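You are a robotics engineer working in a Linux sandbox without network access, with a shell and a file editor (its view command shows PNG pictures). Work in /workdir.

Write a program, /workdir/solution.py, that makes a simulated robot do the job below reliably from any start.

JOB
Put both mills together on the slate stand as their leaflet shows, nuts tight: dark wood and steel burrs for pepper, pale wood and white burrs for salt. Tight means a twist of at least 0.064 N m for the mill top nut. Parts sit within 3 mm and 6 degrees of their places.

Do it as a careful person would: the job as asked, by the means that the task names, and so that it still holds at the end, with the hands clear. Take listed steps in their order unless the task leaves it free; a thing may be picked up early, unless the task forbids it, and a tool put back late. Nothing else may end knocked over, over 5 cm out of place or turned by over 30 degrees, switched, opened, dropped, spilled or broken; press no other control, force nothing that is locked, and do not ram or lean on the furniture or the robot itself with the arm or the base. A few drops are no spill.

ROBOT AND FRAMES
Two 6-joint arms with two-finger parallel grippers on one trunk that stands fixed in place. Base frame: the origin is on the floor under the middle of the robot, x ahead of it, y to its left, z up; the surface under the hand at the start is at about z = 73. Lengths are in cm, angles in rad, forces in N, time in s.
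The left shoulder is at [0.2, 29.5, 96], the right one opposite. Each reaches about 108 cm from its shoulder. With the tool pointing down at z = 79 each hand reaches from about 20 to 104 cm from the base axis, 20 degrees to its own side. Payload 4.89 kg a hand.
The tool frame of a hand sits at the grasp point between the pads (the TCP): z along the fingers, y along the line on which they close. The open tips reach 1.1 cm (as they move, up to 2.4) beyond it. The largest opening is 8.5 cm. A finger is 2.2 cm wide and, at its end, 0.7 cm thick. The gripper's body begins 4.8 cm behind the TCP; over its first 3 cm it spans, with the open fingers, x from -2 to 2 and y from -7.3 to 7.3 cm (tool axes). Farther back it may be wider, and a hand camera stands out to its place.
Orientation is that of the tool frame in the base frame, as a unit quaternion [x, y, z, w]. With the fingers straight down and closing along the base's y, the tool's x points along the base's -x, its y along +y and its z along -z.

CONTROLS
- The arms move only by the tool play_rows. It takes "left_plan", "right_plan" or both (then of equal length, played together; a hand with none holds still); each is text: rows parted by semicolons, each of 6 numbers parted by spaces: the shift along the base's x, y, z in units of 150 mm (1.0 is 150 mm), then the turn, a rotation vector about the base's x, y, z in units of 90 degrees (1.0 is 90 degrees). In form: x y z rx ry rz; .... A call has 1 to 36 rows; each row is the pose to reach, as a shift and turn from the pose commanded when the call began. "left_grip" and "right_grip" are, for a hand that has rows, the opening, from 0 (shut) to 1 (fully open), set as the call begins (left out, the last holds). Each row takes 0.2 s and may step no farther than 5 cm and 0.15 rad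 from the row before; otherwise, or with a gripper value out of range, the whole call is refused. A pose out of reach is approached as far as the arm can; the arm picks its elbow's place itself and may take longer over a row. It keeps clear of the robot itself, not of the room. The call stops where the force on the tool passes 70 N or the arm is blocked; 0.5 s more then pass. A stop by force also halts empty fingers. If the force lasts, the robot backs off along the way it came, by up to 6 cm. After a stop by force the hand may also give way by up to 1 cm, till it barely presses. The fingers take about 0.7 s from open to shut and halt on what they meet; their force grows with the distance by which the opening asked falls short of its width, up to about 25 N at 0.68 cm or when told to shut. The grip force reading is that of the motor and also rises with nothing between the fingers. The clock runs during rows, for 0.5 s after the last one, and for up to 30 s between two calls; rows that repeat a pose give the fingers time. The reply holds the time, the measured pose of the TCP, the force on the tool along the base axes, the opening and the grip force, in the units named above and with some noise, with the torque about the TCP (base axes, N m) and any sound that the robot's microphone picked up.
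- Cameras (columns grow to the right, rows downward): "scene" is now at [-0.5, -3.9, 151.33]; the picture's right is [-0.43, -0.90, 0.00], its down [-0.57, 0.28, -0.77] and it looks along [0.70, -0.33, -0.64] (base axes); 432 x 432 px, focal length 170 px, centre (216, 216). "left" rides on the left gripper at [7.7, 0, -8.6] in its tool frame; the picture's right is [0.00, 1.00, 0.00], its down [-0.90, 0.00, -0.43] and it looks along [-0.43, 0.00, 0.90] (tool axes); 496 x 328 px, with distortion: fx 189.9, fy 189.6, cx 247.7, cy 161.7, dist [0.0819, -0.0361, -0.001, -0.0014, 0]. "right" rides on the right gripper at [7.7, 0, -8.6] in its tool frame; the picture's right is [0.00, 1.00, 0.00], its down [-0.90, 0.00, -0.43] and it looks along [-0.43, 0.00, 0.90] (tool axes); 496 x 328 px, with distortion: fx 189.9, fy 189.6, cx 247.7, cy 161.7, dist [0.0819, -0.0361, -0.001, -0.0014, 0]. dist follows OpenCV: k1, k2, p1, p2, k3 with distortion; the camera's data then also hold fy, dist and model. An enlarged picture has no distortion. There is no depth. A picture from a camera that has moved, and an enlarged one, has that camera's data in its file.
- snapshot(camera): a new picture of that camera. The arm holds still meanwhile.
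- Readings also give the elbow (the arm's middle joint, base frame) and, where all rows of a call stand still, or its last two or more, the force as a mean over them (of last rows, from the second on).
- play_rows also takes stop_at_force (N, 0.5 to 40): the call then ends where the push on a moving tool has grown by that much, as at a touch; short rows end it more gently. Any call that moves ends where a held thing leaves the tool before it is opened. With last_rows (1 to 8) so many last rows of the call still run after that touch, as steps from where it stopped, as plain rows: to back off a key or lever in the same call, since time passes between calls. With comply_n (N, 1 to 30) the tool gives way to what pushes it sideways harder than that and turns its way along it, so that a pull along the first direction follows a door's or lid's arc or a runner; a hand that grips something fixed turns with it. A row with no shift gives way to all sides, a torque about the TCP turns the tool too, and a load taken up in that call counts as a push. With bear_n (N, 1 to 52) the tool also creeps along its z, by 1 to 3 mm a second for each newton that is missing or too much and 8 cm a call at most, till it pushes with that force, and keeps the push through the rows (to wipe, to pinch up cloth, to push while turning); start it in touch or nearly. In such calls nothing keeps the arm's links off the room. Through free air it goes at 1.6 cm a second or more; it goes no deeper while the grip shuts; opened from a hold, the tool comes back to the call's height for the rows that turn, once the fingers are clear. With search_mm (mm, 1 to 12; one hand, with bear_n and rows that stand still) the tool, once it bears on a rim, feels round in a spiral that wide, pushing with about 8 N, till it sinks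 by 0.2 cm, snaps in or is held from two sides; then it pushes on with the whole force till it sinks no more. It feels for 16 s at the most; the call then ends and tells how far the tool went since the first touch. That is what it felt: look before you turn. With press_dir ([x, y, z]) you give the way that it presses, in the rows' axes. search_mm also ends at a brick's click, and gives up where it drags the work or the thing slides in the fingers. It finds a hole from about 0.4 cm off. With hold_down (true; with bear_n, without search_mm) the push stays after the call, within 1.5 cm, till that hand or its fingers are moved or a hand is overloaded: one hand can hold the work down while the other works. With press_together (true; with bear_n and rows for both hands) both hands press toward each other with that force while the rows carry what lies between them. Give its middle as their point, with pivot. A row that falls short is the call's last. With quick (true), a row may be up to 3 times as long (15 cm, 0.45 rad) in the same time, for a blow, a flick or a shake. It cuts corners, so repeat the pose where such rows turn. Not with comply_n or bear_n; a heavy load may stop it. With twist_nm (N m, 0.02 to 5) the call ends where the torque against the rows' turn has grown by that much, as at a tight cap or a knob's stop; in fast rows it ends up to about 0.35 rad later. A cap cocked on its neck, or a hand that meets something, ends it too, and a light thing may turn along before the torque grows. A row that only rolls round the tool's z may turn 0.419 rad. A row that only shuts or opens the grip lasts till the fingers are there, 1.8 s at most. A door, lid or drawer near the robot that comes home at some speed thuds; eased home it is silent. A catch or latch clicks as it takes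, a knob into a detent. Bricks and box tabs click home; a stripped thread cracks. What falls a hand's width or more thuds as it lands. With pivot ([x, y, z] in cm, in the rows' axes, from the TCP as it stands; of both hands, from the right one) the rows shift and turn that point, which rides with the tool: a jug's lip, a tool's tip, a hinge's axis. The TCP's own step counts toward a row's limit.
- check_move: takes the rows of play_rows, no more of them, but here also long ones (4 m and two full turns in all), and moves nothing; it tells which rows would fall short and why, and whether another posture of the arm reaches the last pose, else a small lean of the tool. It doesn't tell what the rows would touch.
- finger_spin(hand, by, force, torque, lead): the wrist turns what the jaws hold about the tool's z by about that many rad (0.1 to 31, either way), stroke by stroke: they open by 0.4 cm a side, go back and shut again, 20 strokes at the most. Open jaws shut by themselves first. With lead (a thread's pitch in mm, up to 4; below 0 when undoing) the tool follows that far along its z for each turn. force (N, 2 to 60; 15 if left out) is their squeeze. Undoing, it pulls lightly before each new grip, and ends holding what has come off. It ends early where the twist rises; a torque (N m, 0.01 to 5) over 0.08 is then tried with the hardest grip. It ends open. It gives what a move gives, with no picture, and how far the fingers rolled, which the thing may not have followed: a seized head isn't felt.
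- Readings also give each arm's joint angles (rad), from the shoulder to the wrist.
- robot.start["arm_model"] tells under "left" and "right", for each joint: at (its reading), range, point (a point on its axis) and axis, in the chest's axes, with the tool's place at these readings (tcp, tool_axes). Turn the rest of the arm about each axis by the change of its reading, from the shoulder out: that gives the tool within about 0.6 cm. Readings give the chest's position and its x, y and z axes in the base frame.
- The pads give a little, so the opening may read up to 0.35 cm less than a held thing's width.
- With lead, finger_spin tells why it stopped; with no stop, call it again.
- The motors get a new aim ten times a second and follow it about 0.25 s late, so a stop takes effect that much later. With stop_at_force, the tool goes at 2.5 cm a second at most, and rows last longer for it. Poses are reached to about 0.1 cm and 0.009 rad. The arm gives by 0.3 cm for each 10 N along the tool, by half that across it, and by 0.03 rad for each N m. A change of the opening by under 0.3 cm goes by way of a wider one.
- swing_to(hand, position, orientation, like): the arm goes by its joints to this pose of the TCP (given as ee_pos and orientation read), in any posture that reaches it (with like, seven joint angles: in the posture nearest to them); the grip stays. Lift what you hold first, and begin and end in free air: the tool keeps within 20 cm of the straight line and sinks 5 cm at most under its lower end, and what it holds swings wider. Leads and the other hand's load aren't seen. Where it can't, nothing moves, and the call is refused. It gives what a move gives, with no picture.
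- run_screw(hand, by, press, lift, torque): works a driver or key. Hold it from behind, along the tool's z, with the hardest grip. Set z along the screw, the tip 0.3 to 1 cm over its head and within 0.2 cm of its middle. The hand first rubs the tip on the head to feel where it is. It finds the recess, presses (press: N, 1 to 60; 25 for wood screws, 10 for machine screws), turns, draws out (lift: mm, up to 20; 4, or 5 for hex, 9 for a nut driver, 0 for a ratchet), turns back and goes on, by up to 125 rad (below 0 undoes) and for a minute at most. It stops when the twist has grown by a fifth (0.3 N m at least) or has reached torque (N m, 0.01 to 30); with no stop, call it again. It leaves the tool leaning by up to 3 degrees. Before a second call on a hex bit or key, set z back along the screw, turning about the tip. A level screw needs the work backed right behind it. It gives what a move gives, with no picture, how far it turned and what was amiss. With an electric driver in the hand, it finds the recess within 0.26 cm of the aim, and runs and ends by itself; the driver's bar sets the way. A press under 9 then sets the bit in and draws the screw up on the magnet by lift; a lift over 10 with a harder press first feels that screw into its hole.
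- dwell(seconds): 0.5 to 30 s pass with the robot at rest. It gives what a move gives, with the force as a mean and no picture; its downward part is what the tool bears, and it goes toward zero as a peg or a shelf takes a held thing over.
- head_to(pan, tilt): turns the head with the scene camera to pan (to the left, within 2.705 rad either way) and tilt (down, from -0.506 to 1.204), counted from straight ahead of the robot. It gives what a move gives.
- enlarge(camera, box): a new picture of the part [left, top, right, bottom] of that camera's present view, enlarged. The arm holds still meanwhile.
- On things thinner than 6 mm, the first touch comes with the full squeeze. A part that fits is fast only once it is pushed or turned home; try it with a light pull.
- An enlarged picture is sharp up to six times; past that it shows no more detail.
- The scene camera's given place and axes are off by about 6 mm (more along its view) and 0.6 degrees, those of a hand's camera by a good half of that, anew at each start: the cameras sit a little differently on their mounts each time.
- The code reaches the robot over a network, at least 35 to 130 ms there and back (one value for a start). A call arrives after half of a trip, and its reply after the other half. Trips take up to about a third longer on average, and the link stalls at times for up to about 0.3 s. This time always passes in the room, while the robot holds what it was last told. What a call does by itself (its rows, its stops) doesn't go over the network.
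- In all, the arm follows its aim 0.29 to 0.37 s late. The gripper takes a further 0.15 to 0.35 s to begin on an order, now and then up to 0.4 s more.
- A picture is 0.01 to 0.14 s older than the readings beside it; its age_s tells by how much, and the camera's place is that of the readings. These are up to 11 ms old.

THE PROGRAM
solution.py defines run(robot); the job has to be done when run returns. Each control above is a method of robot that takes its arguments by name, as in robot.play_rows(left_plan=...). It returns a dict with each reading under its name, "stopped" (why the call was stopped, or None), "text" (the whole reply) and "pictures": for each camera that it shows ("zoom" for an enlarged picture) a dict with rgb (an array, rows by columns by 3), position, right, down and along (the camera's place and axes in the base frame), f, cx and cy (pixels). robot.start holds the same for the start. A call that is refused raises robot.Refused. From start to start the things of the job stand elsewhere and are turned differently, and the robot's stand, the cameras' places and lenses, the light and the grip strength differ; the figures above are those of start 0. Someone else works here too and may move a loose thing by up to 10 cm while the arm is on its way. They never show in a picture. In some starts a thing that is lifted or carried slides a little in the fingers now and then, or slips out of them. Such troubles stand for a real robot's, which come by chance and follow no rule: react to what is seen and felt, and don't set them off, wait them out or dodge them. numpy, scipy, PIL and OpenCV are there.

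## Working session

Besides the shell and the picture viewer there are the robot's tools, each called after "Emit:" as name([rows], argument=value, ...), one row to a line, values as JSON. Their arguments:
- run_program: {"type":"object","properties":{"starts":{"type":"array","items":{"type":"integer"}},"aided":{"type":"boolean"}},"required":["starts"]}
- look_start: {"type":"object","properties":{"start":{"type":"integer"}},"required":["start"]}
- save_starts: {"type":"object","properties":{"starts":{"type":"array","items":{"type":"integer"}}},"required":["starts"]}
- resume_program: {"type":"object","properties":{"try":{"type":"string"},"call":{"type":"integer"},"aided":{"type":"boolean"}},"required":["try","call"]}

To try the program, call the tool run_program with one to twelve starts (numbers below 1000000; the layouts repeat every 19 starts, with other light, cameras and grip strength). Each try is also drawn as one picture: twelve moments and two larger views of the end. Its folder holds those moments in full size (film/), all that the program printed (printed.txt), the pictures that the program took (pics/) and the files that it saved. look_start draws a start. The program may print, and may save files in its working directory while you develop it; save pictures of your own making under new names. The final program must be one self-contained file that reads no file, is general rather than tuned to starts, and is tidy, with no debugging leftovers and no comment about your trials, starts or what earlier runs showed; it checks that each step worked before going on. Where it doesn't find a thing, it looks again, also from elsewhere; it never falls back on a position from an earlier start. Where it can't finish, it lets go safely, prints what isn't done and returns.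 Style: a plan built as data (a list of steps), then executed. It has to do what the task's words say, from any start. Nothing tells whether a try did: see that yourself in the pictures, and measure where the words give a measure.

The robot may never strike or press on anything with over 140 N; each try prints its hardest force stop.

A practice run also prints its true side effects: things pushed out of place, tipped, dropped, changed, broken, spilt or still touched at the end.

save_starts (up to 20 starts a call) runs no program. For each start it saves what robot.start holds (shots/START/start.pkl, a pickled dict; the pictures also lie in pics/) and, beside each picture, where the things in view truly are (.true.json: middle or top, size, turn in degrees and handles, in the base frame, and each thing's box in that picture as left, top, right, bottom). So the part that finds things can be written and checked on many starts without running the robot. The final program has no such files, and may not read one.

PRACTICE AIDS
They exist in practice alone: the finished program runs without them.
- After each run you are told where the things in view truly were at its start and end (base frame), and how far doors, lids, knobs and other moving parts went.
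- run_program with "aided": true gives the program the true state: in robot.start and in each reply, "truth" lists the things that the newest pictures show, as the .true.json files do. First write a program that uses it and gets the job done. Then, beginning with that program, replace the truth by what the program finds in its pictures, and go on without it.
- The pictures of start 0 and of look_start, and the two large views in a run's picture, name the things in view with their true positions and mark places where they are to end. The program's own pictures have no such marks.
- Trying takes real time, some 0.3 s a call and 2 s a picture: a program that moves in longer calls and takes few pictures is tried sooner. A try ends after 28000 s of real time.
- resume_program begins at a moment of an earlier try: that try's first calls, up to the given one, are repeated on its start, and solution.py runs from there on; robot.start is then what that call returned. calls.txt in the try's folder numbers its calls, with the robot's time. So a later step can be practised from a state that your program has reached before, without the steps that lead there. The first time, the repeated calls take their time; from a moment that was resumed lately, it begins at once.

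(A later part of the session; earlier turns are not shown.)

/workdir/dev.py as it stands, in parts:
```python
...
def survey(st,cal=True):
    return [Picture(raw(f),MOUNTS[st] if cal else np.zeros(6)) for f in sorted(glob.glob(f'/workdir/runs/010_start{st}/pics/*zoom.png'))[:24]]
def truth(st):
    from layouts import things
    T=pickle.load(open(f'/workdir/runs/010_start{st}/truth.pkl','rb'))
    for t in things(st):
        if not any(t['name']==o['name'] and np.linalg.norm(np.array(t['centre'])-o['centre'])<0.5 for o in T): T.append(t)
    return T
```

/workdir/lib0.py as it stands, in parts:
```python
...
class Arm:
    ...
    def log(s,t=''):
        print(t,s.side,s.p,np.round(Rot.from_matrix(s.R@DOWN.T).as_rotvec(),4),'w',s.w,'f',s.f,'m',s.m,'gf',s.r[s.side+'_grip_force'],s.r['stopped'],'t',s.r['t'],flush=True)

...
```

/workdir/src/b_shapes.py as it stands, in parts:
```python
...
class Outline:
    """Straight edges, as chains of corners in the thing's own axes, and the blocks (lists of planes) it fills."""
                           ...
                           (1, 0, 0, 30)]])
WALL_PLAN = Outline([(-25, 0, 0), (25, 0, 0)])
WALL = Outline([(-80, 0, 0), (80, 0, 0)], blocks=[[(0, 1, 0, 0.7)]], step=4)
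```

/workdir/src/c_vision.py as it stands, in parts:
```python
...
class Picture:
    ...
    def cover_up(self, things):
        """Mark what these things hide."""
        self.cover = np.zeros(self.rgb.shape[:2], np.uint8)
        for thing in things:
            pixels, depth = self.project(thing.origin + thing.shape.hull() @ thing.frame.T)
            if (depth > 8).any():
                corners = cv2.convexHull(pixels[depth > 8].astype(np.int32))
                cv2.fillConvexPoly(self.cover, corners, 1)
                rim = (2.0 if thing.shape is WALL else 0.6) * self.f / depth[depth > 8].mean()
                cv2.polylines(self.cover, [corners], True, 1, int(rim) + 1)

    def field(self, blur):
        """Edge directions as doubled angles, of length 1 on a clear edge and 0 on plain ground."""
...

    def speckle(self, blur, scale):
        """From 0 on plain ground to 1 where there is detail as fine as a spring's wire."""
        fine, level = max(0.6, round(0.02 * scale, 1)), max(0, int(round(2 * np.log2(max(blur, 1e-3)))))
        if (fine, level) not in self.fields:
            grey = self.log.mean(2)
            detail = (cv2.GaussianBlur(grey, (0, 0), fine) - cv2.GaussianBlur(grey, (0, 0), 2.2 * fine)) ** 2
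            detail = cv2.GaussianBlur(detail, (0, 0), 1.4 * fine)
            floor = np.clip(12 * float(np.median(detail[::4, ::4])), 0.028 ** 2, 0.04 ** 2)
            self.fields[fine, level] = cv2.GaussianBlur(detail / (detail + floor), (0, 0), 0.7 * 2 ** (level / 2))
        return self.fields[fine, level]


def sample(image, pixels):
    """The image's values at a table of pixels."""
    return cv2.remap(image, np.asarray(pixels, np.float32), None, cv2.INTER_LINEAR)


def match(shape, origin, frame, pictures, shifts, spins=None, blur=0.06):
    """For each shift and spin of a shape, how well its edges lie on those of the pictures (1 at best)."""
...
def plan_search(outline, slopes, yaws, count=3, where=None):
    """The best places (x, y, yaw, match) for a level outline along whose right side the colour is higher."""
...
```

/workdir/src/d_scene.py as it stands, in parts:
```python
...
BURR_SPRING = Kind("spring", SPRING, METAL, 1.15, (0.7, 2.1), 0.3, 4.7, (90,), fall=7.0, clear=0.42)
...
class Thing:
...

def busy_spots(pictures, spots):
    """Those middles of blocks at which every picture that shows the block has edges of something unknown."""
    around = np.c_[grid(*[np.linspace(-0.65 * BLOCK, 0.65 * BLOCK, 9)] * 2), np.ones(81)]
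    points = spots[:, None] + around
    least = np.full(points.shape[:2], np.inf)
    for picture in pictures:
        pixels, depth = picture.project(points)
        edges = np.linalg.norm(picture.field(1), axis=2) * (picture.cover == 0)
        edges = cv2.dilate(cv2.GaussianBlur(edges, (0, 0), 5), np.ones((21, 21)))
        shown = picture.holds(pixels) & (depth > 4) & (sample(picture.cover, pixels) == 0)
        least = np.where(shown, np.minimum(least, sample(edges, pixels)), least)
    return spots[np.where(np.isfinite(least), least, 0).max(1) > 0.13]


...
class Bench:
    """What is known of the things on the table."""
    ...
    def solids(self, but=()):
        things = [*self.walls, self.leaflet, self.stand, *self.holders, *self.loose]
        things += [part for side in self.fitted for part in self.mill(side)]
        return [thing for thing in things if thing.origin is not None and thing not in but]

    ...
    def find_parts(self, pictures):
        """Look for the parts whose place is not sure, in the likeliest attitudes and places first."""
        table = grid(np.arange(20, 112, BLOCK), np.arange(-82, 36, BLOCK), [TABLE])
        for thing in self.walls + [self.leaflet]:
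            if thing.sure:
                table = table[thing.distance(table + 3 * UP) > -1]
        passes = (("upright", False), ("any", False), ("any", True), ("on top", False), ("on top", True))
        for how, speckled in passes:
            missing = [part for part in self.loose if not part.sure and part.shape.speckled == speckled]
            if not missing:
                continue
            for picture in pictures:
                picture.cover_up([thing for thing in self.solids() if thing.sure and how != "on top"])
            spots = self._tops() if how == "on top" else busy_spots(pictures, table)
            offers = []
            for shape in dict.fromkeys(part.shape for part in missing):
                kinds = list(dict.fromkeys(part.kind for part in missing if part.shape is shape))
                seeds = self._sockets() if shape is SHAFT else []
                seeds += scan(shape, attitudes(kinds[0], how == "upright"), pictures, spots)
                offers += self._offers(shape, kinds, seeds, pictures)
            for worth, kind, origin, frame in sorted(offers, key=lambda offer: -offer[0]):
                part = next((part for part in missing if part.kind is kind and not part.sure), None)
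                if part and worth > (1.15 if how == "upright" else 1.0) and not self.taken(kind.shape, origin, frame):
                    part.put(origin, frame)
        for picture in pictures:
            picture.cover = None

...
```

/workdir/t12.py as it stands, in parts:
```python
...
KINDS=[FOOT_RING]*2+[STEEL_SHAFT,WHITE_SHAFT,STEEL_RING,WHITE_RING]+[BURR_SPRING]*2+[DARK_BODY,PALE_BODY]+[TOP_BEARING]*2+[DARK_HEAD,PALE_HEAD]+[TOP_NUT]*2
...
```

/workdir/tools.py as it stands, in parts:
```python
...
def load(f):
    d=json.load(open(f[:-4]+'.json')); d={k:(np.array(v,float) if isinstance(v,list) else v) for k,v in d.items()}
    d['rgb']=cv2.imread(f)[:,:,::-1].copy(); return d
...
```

```bash
cd /workdir && python - <<'EOF'
s=open('src/c_vision.py').read()
a=s.index("    def speckle"); b=s.index("def sample")
s=s[:a]+'''    def speckle(self, blur, scale):
        """From 0 on plain ground and on single edges to 1 on patches of detail as fine as a spring's wire."""
        scale, level = 2 ** (round(3 * np.log2(scale)) / 3), max(0, int(round(2 * np.log2(max(blur, 1e-3)))))
        if (scale, "sharp") not in self.fields:
            grey, fine = self.log.mean(2), max(0.6, 0.02 * scale)
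            detail = (cv2.GaussianBlur(grey, (0, 0), fine) - cv2.GaussianBlur(grey, (0, 0), 2.2 * fine)) ** 2
            detail = cv2.GaussianBlur(detail, (0, 0), 1.4 * fine)
            detail /= detail + np.clip(12 * float(np.median(detail[::4, ::4])), 0.024 ** 2, 0.04 ** 2)
            for operation, radius in ((cv2.MORPH_CLOSE, 0.16), (cv2.MORPH_OPEN, 0.36)):
                disc = cv2.getStructuringElement(cv2.MORPH_ELLIPSE, (2 * round(radius * scale) + 1,) * 2)
                detail = cv2.morphologyEx(detail, operation, disc)
            self.fields[scale, "sharp"] = detail
        if (scale, level) not in self.fields:
            self.fields[scale, level] = cv2.GaussianBlur(self.fields[scale, "sharp"], (0, 0), 0.7 * 2 ** (level / 2))
        return self.fields[scale, level]


'''+s[b:]
s=s.replace('''                rim = (2.0 if thing.shape is WALL else 0.6) * self.f / depth[depth > 8].mean()
                cv2.polylines(self.cover, [corners], True, 1, int(rim) + 1)
''','''                cv2.polylines(self.cover, [corners], True, 1, int(0.5 * self.f / depth[depth > 8].mean()) + 1)
''')
open('src/c_vision.py','w').write(s)
s=open('src/d_scene.py').read()
s=s.replace("def busy_spots(pictures, spots):","def busy_spots(pictures, spots, speckled):")
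s=s.replace('''        edges = np.linalg.norm(picture.field(1), axis=2) * (picture.cover == 0)
        edges = cv2.dilate(cv2.GaussianBlur(edges, (0, 0), 5), np.ones((21, 21)))
''','''        scale = picture.f / max(picture.eye[2] - TABLE, 10)
        edges = picture.speckle(1, scale) / 2 if speckled else np.linalg.norm(picture.field(1), axis=2)
        edges = cv2.dilate(cv2.GaussianBlur(edges * (picture.cover == 0), (0, 0), 5), np.ones((21, 21)))
''')
s=s.replace('''                picture.cover_up([thing for thing in self.solids() if thing.sure and how != "on top"])
''','''                picture.cover_up([] if how == "on top" else
                                 [thing for thing in self.solids(self.walls + self.holders) if thing.sure])
''').replace("busy_spots(pictures, table)","busy_spots(pictures, table, speckled)")
open('src/d_scene.py','w').write(s)
s=open('src/b_shapes.py').read()
s=s.replace("WALL_PLAN = Outline([(-25, 0, 0), (25, 0, 0)])\nWALL = Outline([(-80, 0, 0), (80, 0, 0)], blocks=[[(0, 1, 0, 0.7)]], step=4)","WALL = Outline([(-25, 0, 0), (25, 0, 0)], blocks=[[(0, 1, 0, 0.7)]])")
open('src/b_shapes.py','w').write(s)
import os; os.system("sed -i 's/plan_search(WALL_PLAN/plan_search(WALL/' src/d_scene.py")
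s=open('t12.py').read()
s+='''
def bench(st):
    B=Bench(KINDS); D=pickle.load(open(f'/tmp/bench{st}.pkl','rb'))
    for x,d in zip([B.leaflet,B.stand,*B.holders,*B.loose],D): x.origin,x.frame,x.sure=d
    B.walls=[Thing(WALL,o,f,sure=True) for o,f in D[-1]]
    return B
'''
open('t12.py','w').write(s)
EOF
cat > t14.py <<'EOF'
from t12 import *
orig=Bench._offers
def spy(self,*a,**k):
    o=orig(self,*a,**k); LOG.append(o); return o
Bench._offers=spy
for st in map(int,sys.argv[1:]):
    ps=survey(st); T=[t for t in truth(st) if 'spring' in t['name']]; B=bench(st); LOG=[]
    for p in B.loose:
        if p.kind is BURR_SPRING: p.sure=False; p.origin=None
    t=time.time(); B.find_parts(ps)
    out=[]
    for w,k,o,F in sorted(LOG[0],key=lambda x:-x[0])[:6]:
        m=o+F[:,2]*1.1; d=min(np.linalg.norm(m-t['centre']) for t in T)
        out.append(f"{w:.2f}{'U' if F[2,2]>.9 else 'L'}:{d:.2f}"+(f'({m[0]:.0f},{m[1]:.0f})' if d>2 else ''))
    print(st,round(time.time()-t),len(LOG),out)
EOF
export OMP_NUM_THREADS=1 OPENBLAS_NUM_THREADS=1; python t14.py 0 1 2 3 4 5 > /tmp/a.txt 2>&1 & python t14.py 6 7 8 9 10 11 > /tmp/b.txt 2>&1; wait; cat /tmp/a.txt /tmp/b.txt
```

```text
0 14 1 ['1.58U:0.07', '1.51L:0.67', '1.49L:0.69', '1.47L:0.09', '1.47L:0.10', '1.44L:0.64']
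1 17 2 ['1.32U:0.14', '1.05L:0.53', '1.03L:0.53', '0.99L:0.53', '0.91U:0.11', '0.83L:0.66']
2 6 1 ['1.86U:0.05', '1.63U:0.20', '1.43L:0.63', '1.43L:0.65', '1.38L:0.68', '1.38L:0.68']
3 10 1 ['1.90U:0.13', '1.53U:0.12', '1.21L:0.62', '1.20L:0.63', '1.19L:0.61', '1.12L:0.65']
4 5 1 ['1.75U:0.10', '1.63U:0.05', '1.08L:0.58', '1.08L:0.57', '1.05L:0.60', '1.05L:0.59']
5 9 1 ['1.58U:0.06', '1.49U:0.02', '1.24L:0.66', '1.24L:0.66', '1.19L:0.67', '1.18L:0.54']
6 15 1 ['1.66U:0.03', '1.35U:0.13', '1.26L:0.65', '1.26L:0.65', '1.20L:0.66', '0.96L:0.58']
7 8 1 ['1.65U:0.07', '1.54U:0.16', '1.25L:0.60', '1.25L:0.59', '1.18L:0.58', '1.10L:0.72']
8 8 1 ['1.74U:0.07', '1.29L:0.70', '1.29U:0.08', '1.29L:0.69', '1.19L:0.71', '1.08L:0.64']
9 5 1 ['1.84U:0.12', '1.65U:0.12', '1.34L:0.57', '1.31L:0.59', '1.31L:0.57', '1.09L:0.63']
10 11 1 ['1.71U:0.05', '1.48U:0.07', '1.32L:0.64', '1.32L:0.63', '1.25L:0.61', '1.19L:0.64']
11 6 1 ['1.60U:0.15', '1.52U:0.12', '1.49L:0.63', '1.49L:0.63', '1.34L:0.63', '1.14L:0.64']
```

```bash
cd /workdir && ls && cat src/a_base.py src/b_shapes.py
```

```text
dev.py
e1.py
e2.py
e3.py
e4.py
e5.py
e6.py
e7.py
e8.py
layouts.py
lib0.py
mont.py
mounts.pkl
pics
runs
shots
solution.py
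src
start0
t1.py
t10.py
t11.py
t12.py
t13.py
t14.py
t2.py
t3.py
t4.py
t5.py
t5b.py
t6.py
t7.py
t8.py
t9.py
tools.py
"""Put the pepper mill and the salt mill together on their slate stand.

Lengths are in cm and angles in rad, in the robot's base frame.
"""
import itertools
from dataclasses import dataclass

import cv2
import numpy as np
from scipy.optimize import least_squares
from scipy.spatial.transform import Rotation

TABLE = 73.0
UP = np.array([0.0, 0.0, 1.0])
rad = np.radians


class Stuck(Exception):
    """A step cannot go on as planned."""


def turn(axis, angle):
    return Rotation.from_rotvec(np.asarray(axis, float) * angle).as_matrix()


def unit(v):
    return v / (np.linalg.norm(v, axis=-1, keepdims=True) + 1e-12)


def heading(yaw):
    return np.array([np.cos(yaw), np.sin(yaw), 0.0])


def wrap(angle, period=2 * np.pi):
    return (angle + period / 2) % period - period / 2


def angle_between(a, b):
    return float(np.arccos(np.clip(unit(a) @ unit(b), -1, 1)))


def flat_distance(a, b):
    return float(np.hypot(a[0] - b[0], a[1] - b[1]))


def grid(*axes):
    return np.stack(np.meshgrid(*axes, indexing="ij"), -1).reshape(-1, len(axes))


# ---------------------------------------------------------------- shapes

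class Turned:
    """A part with an axis. Its outline has rows (radius, height, edge strength) and runs
    outward along the bottom, up the outside and back over the top."""

    CELL = 0.02
    speckled = False

    def __init__(self, *outline, barrels=None):
        rows = np.array(outline, float)
        self.r, self.z, self.strength = rows.T
        self.radius, self.height = self.r.max(), self.z.max()
        self.views = {}
        self.barrels = barrels or [(self.radius, 0, self.height)]
        self.side = np.roll(rows[:, :2], -1, 0) - rows[:, :2]
        self.normal = unit(self.side[:, ::-1] * [1, -1])
        outer = (np.maximum(self.normal[:, 0], np.roll(self.normal[:, 0], 1)) > 0.05) & (self.z > 0)
        self.against_ground = np.where(outer, 1.0, self.strength)
        solid = np.zeros((int(self.height / self.CELL) + 9, int(self.radius / self.CELL) + 5), np.uint8)
        corners = np.round(rows[:, :2] / self.CELL).astype(np.int32) + [0, 4]
        cv2.fillPoly(solid, [corners], 1)
        self.solid = cv2.erode(solid, np.ones((5, 5), np.uint8)).astype(bool)

    def _frame(self, origin, frame, eye):
        """Axes with z along the part and x toward the eye, and the eye in these axes."""
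        axis = frame[:, 2]
        offset = eye - origin
        across = unit(offset - (offset @ axis) * axis + 1e-6 * frame[:, 0])
        axes = np.array([across, axis[[1, 2, 0]] * across[[2, 0, 1]] - axis[[2, 0, 1]] * across[[1, 2, 0]], axis])
        return axes, axes @ offset

    def _unhidden(self, points, eye):
        reach = np.hypot(2 * self.radius, self.height)
        steps = 0.05 + reach * np.linspace(0, 1, 36) ** 1.6
        probe = points[:, None] + unit(eye - points)[:, None] * steps[:, None]
        row = np.clip(probe[..., 2] / self.CELL + 4.5, 0, self.solid.shape[0] - 1).astype(int)
        col = np.clip(np.hypot(probe[..., 0], probe[..., 1]) / self.CELL + 0.5, 0, self.solid.shape[1] - 1).astype(int)
        return ~self.solid[row, col].any(1)

    def _facing(self, cos, eye):
        return self.normal[:, :1] * (eye[0] * cos - self.r[:, None]) + self.normal[:, 1:] * (eye[2] - self.z[:, None])

    def edges(self, origin, frame, eye, count=40):
        """The rims and the silhouette as the eye sees them: points, length vectors and strengths."""
        axes, eye = self._frame(origin, frame, eye)
        view = round(np.arctan2(eye[0], eye[2]) * 50), round(np.log(np.linalg.norm(eye)) * 8), count
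        if view not in self.views:
            self.views[view] = self._edges(np.exp(view[1] / 8) * turn((0, 1, 0), view[0] / 50)[:, 2], count)
        points, along, strengths = self.views[view]
        return origin + points @ axes, along @ axes, strengths

    def _edges(self, eye, count):
        phi = (np.arange(count) + 0.5) * 2 * np.pi / count
        front = self._facing(np.cos(phi), eye) > 0
        before = np.roll(front, 1, 0)
        strength = np.where(front != before, self.against_ground[:, None], self.strength[:, None] * front)
        strength[self.r == 0] = 0
        i, k = np.nonzero(strength)
        points = [np.c_[self.r[i] * np.cos(phi[k]), self.r[i] * np.sin(phi[k]), self.z[i]]]
        along = [np.c_[-np.sin(phi[k]), np.cos(phi[k]), 0 * k] * (self.r[i] * 2 * np.pi / count)[:, None]]
        strengths = [strength[i, k]]
        for j, ((nr, nz), (dr, dz)) in enumerate(zip(self.normal, self.side)):
            if nr < 0.05:
                continue
            cos = (self.r[j] - nz * (eye[2] - self.z[j]) / nr) / max(eye[0], 1e-6)
            if abs(cos) < 1:
                n = int(np.ceil(np.hypot(dr, dz) * count / 12))
                share = (np.arange(n) + 0.5) / n
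                for sin in np.sqrt(1 - cos ** 2) * np.array([1, -1]):
                    r = self.r[j] + dr * share
                    points.append(np.c_[r * cos, r * sin, self.z[j] + dz * share])
                    along.append(np.tile(np.array([dr * cos, dr * sin, dz]) / n, (n, 1)))
                    strengths.append(np.ones(n))
        points, along, strengths = map(np.concatenate, (points, along, strengths))
        seen = self._unhidden(points, eye)
        return points[seen], along[seen], strengths[seen]

    def surface(self, origin, frame, eye, count=24):
        """Points of the faces that the eye sees, with their normals and the areas they show."""
        axes, eye = self._frame(origin, frame, eye)
        phi = (np.arange(count) + 0.5) * 2 * np.pi / count
        length = np.linalg.norm(self.side, axis=1)
        pieces = np.ceil(length / 0.4).astype(int)
        j = np.repeat(np.arange(len(pieces)), pieces)
        share = np.concatenate([(np.arange(n) + 0.5) / n for n in pieces])
        r, z = self.r[j] + self.side[j, 0] * share, self.z[j] + self.side[j, 1] * share
        ring = np.c_[np.cos(phi), np.sin(phi), 0 * phi]
        points = (r[:, None, None] * ring + z[:, None, None] * UP).reshape(-1, 3)
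        normals = (self.normal[j, 0, None, None] * ring + self.normal[j, 1, None, None] * UP).reshape(-1, 3)
        area = np.repeat(r * length[j] / pieces[j], count) * (normals * unit(eye - points)).sum(1)
        seen = (area > 0) & self._unhidden(points, eye)
        return origin + points[seen] @ axes, normals[seen] @ axes, area[seen]

    def distance(self, points):
        """From points in the part's own axes to the barrels (radius, bottom, top) that enclose it."""
        out, gaps = np.hypot(points[..., 0], points[..., 1]), []
        for radius, low, high in self.barrels:
            a, b = out - radius, np.abs(points[..., 2] - (low + high) / 2) - (high - low) / 2
            gaps.append(np.hypot(a.clip(0), b.clip(0)) + np.maximum(a, b).clip(None, 0))
        return np.min(gaps, 0)

    def hull(self, shrink=0.0):
        """Points all over these barrels."""
        points = []
        for radius, low, high in self.barrels:
            angles = np.linspace(0, 2 * np.pi, int(4 + 4 * radius), endpoint=False)
            for z in np.linspace(low + shrink, high - shrink, int(2 + (high - low) / 1.5)):
                points += [max(radius - shrink, 0) * heading(a) + z * UP for a in angles]
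        return np.array(points)

    def drop(self, axis):
        """How far the part reaches below the middle of its bottom when its axis points this way."""
        return float(np.max(self.r * np.hypot(axis[0], axis[1]) - self.z * axis[2]))


class Coil(Turned):
    """A spring. It has no clean edges, so it is known by speckle inside its outline and calm outside."""

    speckled = True

    def __init__(self, radius, height):
        super().__init__((0, 0, 0), (radius, 0, 0), (radius, height, 0), (0, height, 0))
        self.layers = [(Turned((0, 0, 0), (radius + grow, 0, 0), (radius + grow, height + 2 * grow, 0),
                               (0, height + 2 * grow, 0)), grow, share)
                       for grow, share in ((-0.32, 0.3), (-0.12, 0.7), (0.16, -0.6), (0.34, -0.4))]
        for layer, _, _ in self.layers:
            layer.against_ground[:] = 1

    def _edges(self, eye, count):
        outlines = []
        for layer, grow, share in self.layers:
            points, along, _ = layer._edges(eye + grow * UP, count)
            strength = share * (2 * np.pi * self.radius + 2 * self.height) / np.linalg.norm(along, axis=1).sum()
            outlines.append((points - grow * UP, along, np.full(len(points), strength)))
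        return tuple(map(np.concatenate, zip(*outlines)))


class Outline:
    """Straight edges, as chains of corners in the thing's own axes, and the blocks (lists of planes) it fills."""

    speckled = False

    def __init__(self, *chains, blocks=(), step=0.4):
        points, along = [], []
        for chain in chains:
            for a, b in itertools.pairwise(np.array(chain, float)):
                n = int(np.ceil(np.linalg.norm(b - a) / step))
                points.append(a + np.outer((np.arange(n) + 0.5) / n, b - a))
                along.append(np.tile((b - a) / n, (n, 1)))
        self.points, self.along = np.concatenate(points), np.concatenate(along)
        self.blocks = [np.array(planes, float) for planes in blocks]
        self.radius, self.height = np.hypot(*self.points[:, :2].T).max(), self.points[:, 2].max()

    def edges(self, origin, frame, eye, count=None):
        return origin + self.points @ frame.T, self.along @ frame.T, np.ones(len(self.points))

    def hull(self):
        return np.r_[self.points, self.points * (1, 1, 0)]

    def distance(self, points):
        return np.min([(points @ planes[:, :3].T - planes[:, 3]).max(-1) for planes in self.blocks], 0)


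def box(length, width, height, x=0.0):
    return [(1, 0, 0, x + length / 2), (-1, 0, 0, length / 2 - x), (0, 1, 0, width / 2), (0, -1, 0, width / 2),
            (0, 0, 1, height)]


def rectangle(length, width, z=0.0, x=0.0):
    return [(x + a * length / 2, b * width / 2, z) for a, b in ((1, 1), (-1, 1), (-1, -1), (1, -1), (1, 1))]


def circle(radius, z=0.0, x=0.0):
    return [(x + radius * np.cos(a), radius * np.sin(a), z) for a in np.linspace(0, 2 * np.pi, 33)]


FOOT = Turned((1.6, 0, 1), (2.5, 0, 0.5), (2.5, 1.55, 1), (1.87, 1.55, 1), (1.85, 1.0, 0.4), (0.68, 1.0, 1),
              (0.66, 0.8, 1), (1.55, 0.8, 0.4))
SHAFT = Turned((0, 0, 0), (0.45, 0, 0), (0.45, 1.0, 0), (1.0, 1.0, 0.3), (0.63, 2.1, 0.6), (0.3, 2.1, 0.3),
               (0.3, 13.1, 0), (0.15, 13.3, 0), (0, 13.3, 0), barrels=[(0.55, 0, 1), (1, 1, 2.1), (0.3, 2.1, 13.3)])
RING = Turned((1.3, 0, 1), (1.8, 0, 0.5), (1.8, 1.2, 1), (1.2, 1.2, 1), (1.1, 0.6, 0))
SPRING = Coil(0.57, 2.2)
BODY = Turned((1.9, 0, 1), (2.5, 0, 0.5), (2.5, 1.0, 0), (2.15, 1.5, 0), (2.38, 2.2, 0), (2.15, 3.4, 0), (2.0, 4.5, 0),
              (2.15, 5.8, 0), (2.38, 7.0, 0), (2.38, 7.6, 1), (1.35, 7.6, 1), (1.3, 1.0, 0.5), (1.9, 1.0, 0.3))
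BEARING = Turned((0.65, 0, 0.6), (1.22, 0, 0.6), (1.22, 0.8, 0.3), (1.6, 0.8, 0.6), (1.6, 1.7, 0.7), (0.35, 1.7, 1),
                 (0.35, 0.4, 0.3))
HEAD = Turned((1.7, 0, 1), (2.15, 0, 0.5), (2.1, 0.5, 0), (2.43, 1.4, 0), (2.35, 2.3, 0), (1.8, 3.0, 0),
              (1.25, 3.4, 0.4), (0.35, 3.4, 1), (0.35, 1.4, 0.5), (0.7, 1.0, 0.4), (1.7, 1.0, 0.3))
NUT = Turned((0.33, 0, 1), (0.97, 0, 0.5), (0.97, 1.25, 0), (0.7, 1.5, 0), (0, 1.6, 0), (0, 1.0, 0), (0.3, 1.0, 0))


BOSS_X, STAND_TOP, BOSS_TOP, HOLDER_TOP, HOLE_X = 4.6, 2.4, 3.2, 1.6, 3.5
SOCKET = Outline(rectangle(0.88, 0.88), step=0.11)
BOSS = Outline(rectangle(0.88, 0.88), circle(1.42), step=0.22)
STAND_PLAN = Outline(rectangle(18.4, 9.6))
STAND = Outline(rectangle(18.36, 9.56, STAND_TOP - 0.05),
                blocks=[box(18.4, 9.6, STAND_TOP), box(3, 3, BOSS_TOP, BOSS_X), box(3, 3, BOSS_TOP, -BOSS_X)])
HOLDER_PLAN = Outline(rectangle(15, 4))
HOLDER = Outline(rectangle(15, 4, HOLDER_TOP), blocks=[box(15, 4, HOLDER_TOP), box(0.6, 0.6, 3, -HOLE_X)])
LEAFLET_PLAN = Outline([(0, -21, 0), (0, 21, 0)], [(0, 27, 0), (0, 21.3, 0)], [(0, -21.3, 0), (0, -27, 0)])
LEAFLET = Outline([(12, -21, 21.5), (0, -21, 0.58), (0, 21, 0.58), (12, 21, 21.5)], step=0.8,
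                  blocks=[[(-0.867, 0, 0.498, 0.4), (-1, 0, 0, 0.1), (0, 1, 0, 21.1), (0, -1, 0, 21.1), (0, 0, 1, 27),
                           (1, 0, 0, 30)]])
WALL = Outline([(-25, 0, 0), (25, 0, 0)], blocks=[[(0, 1, 0, 0.7)]])
```

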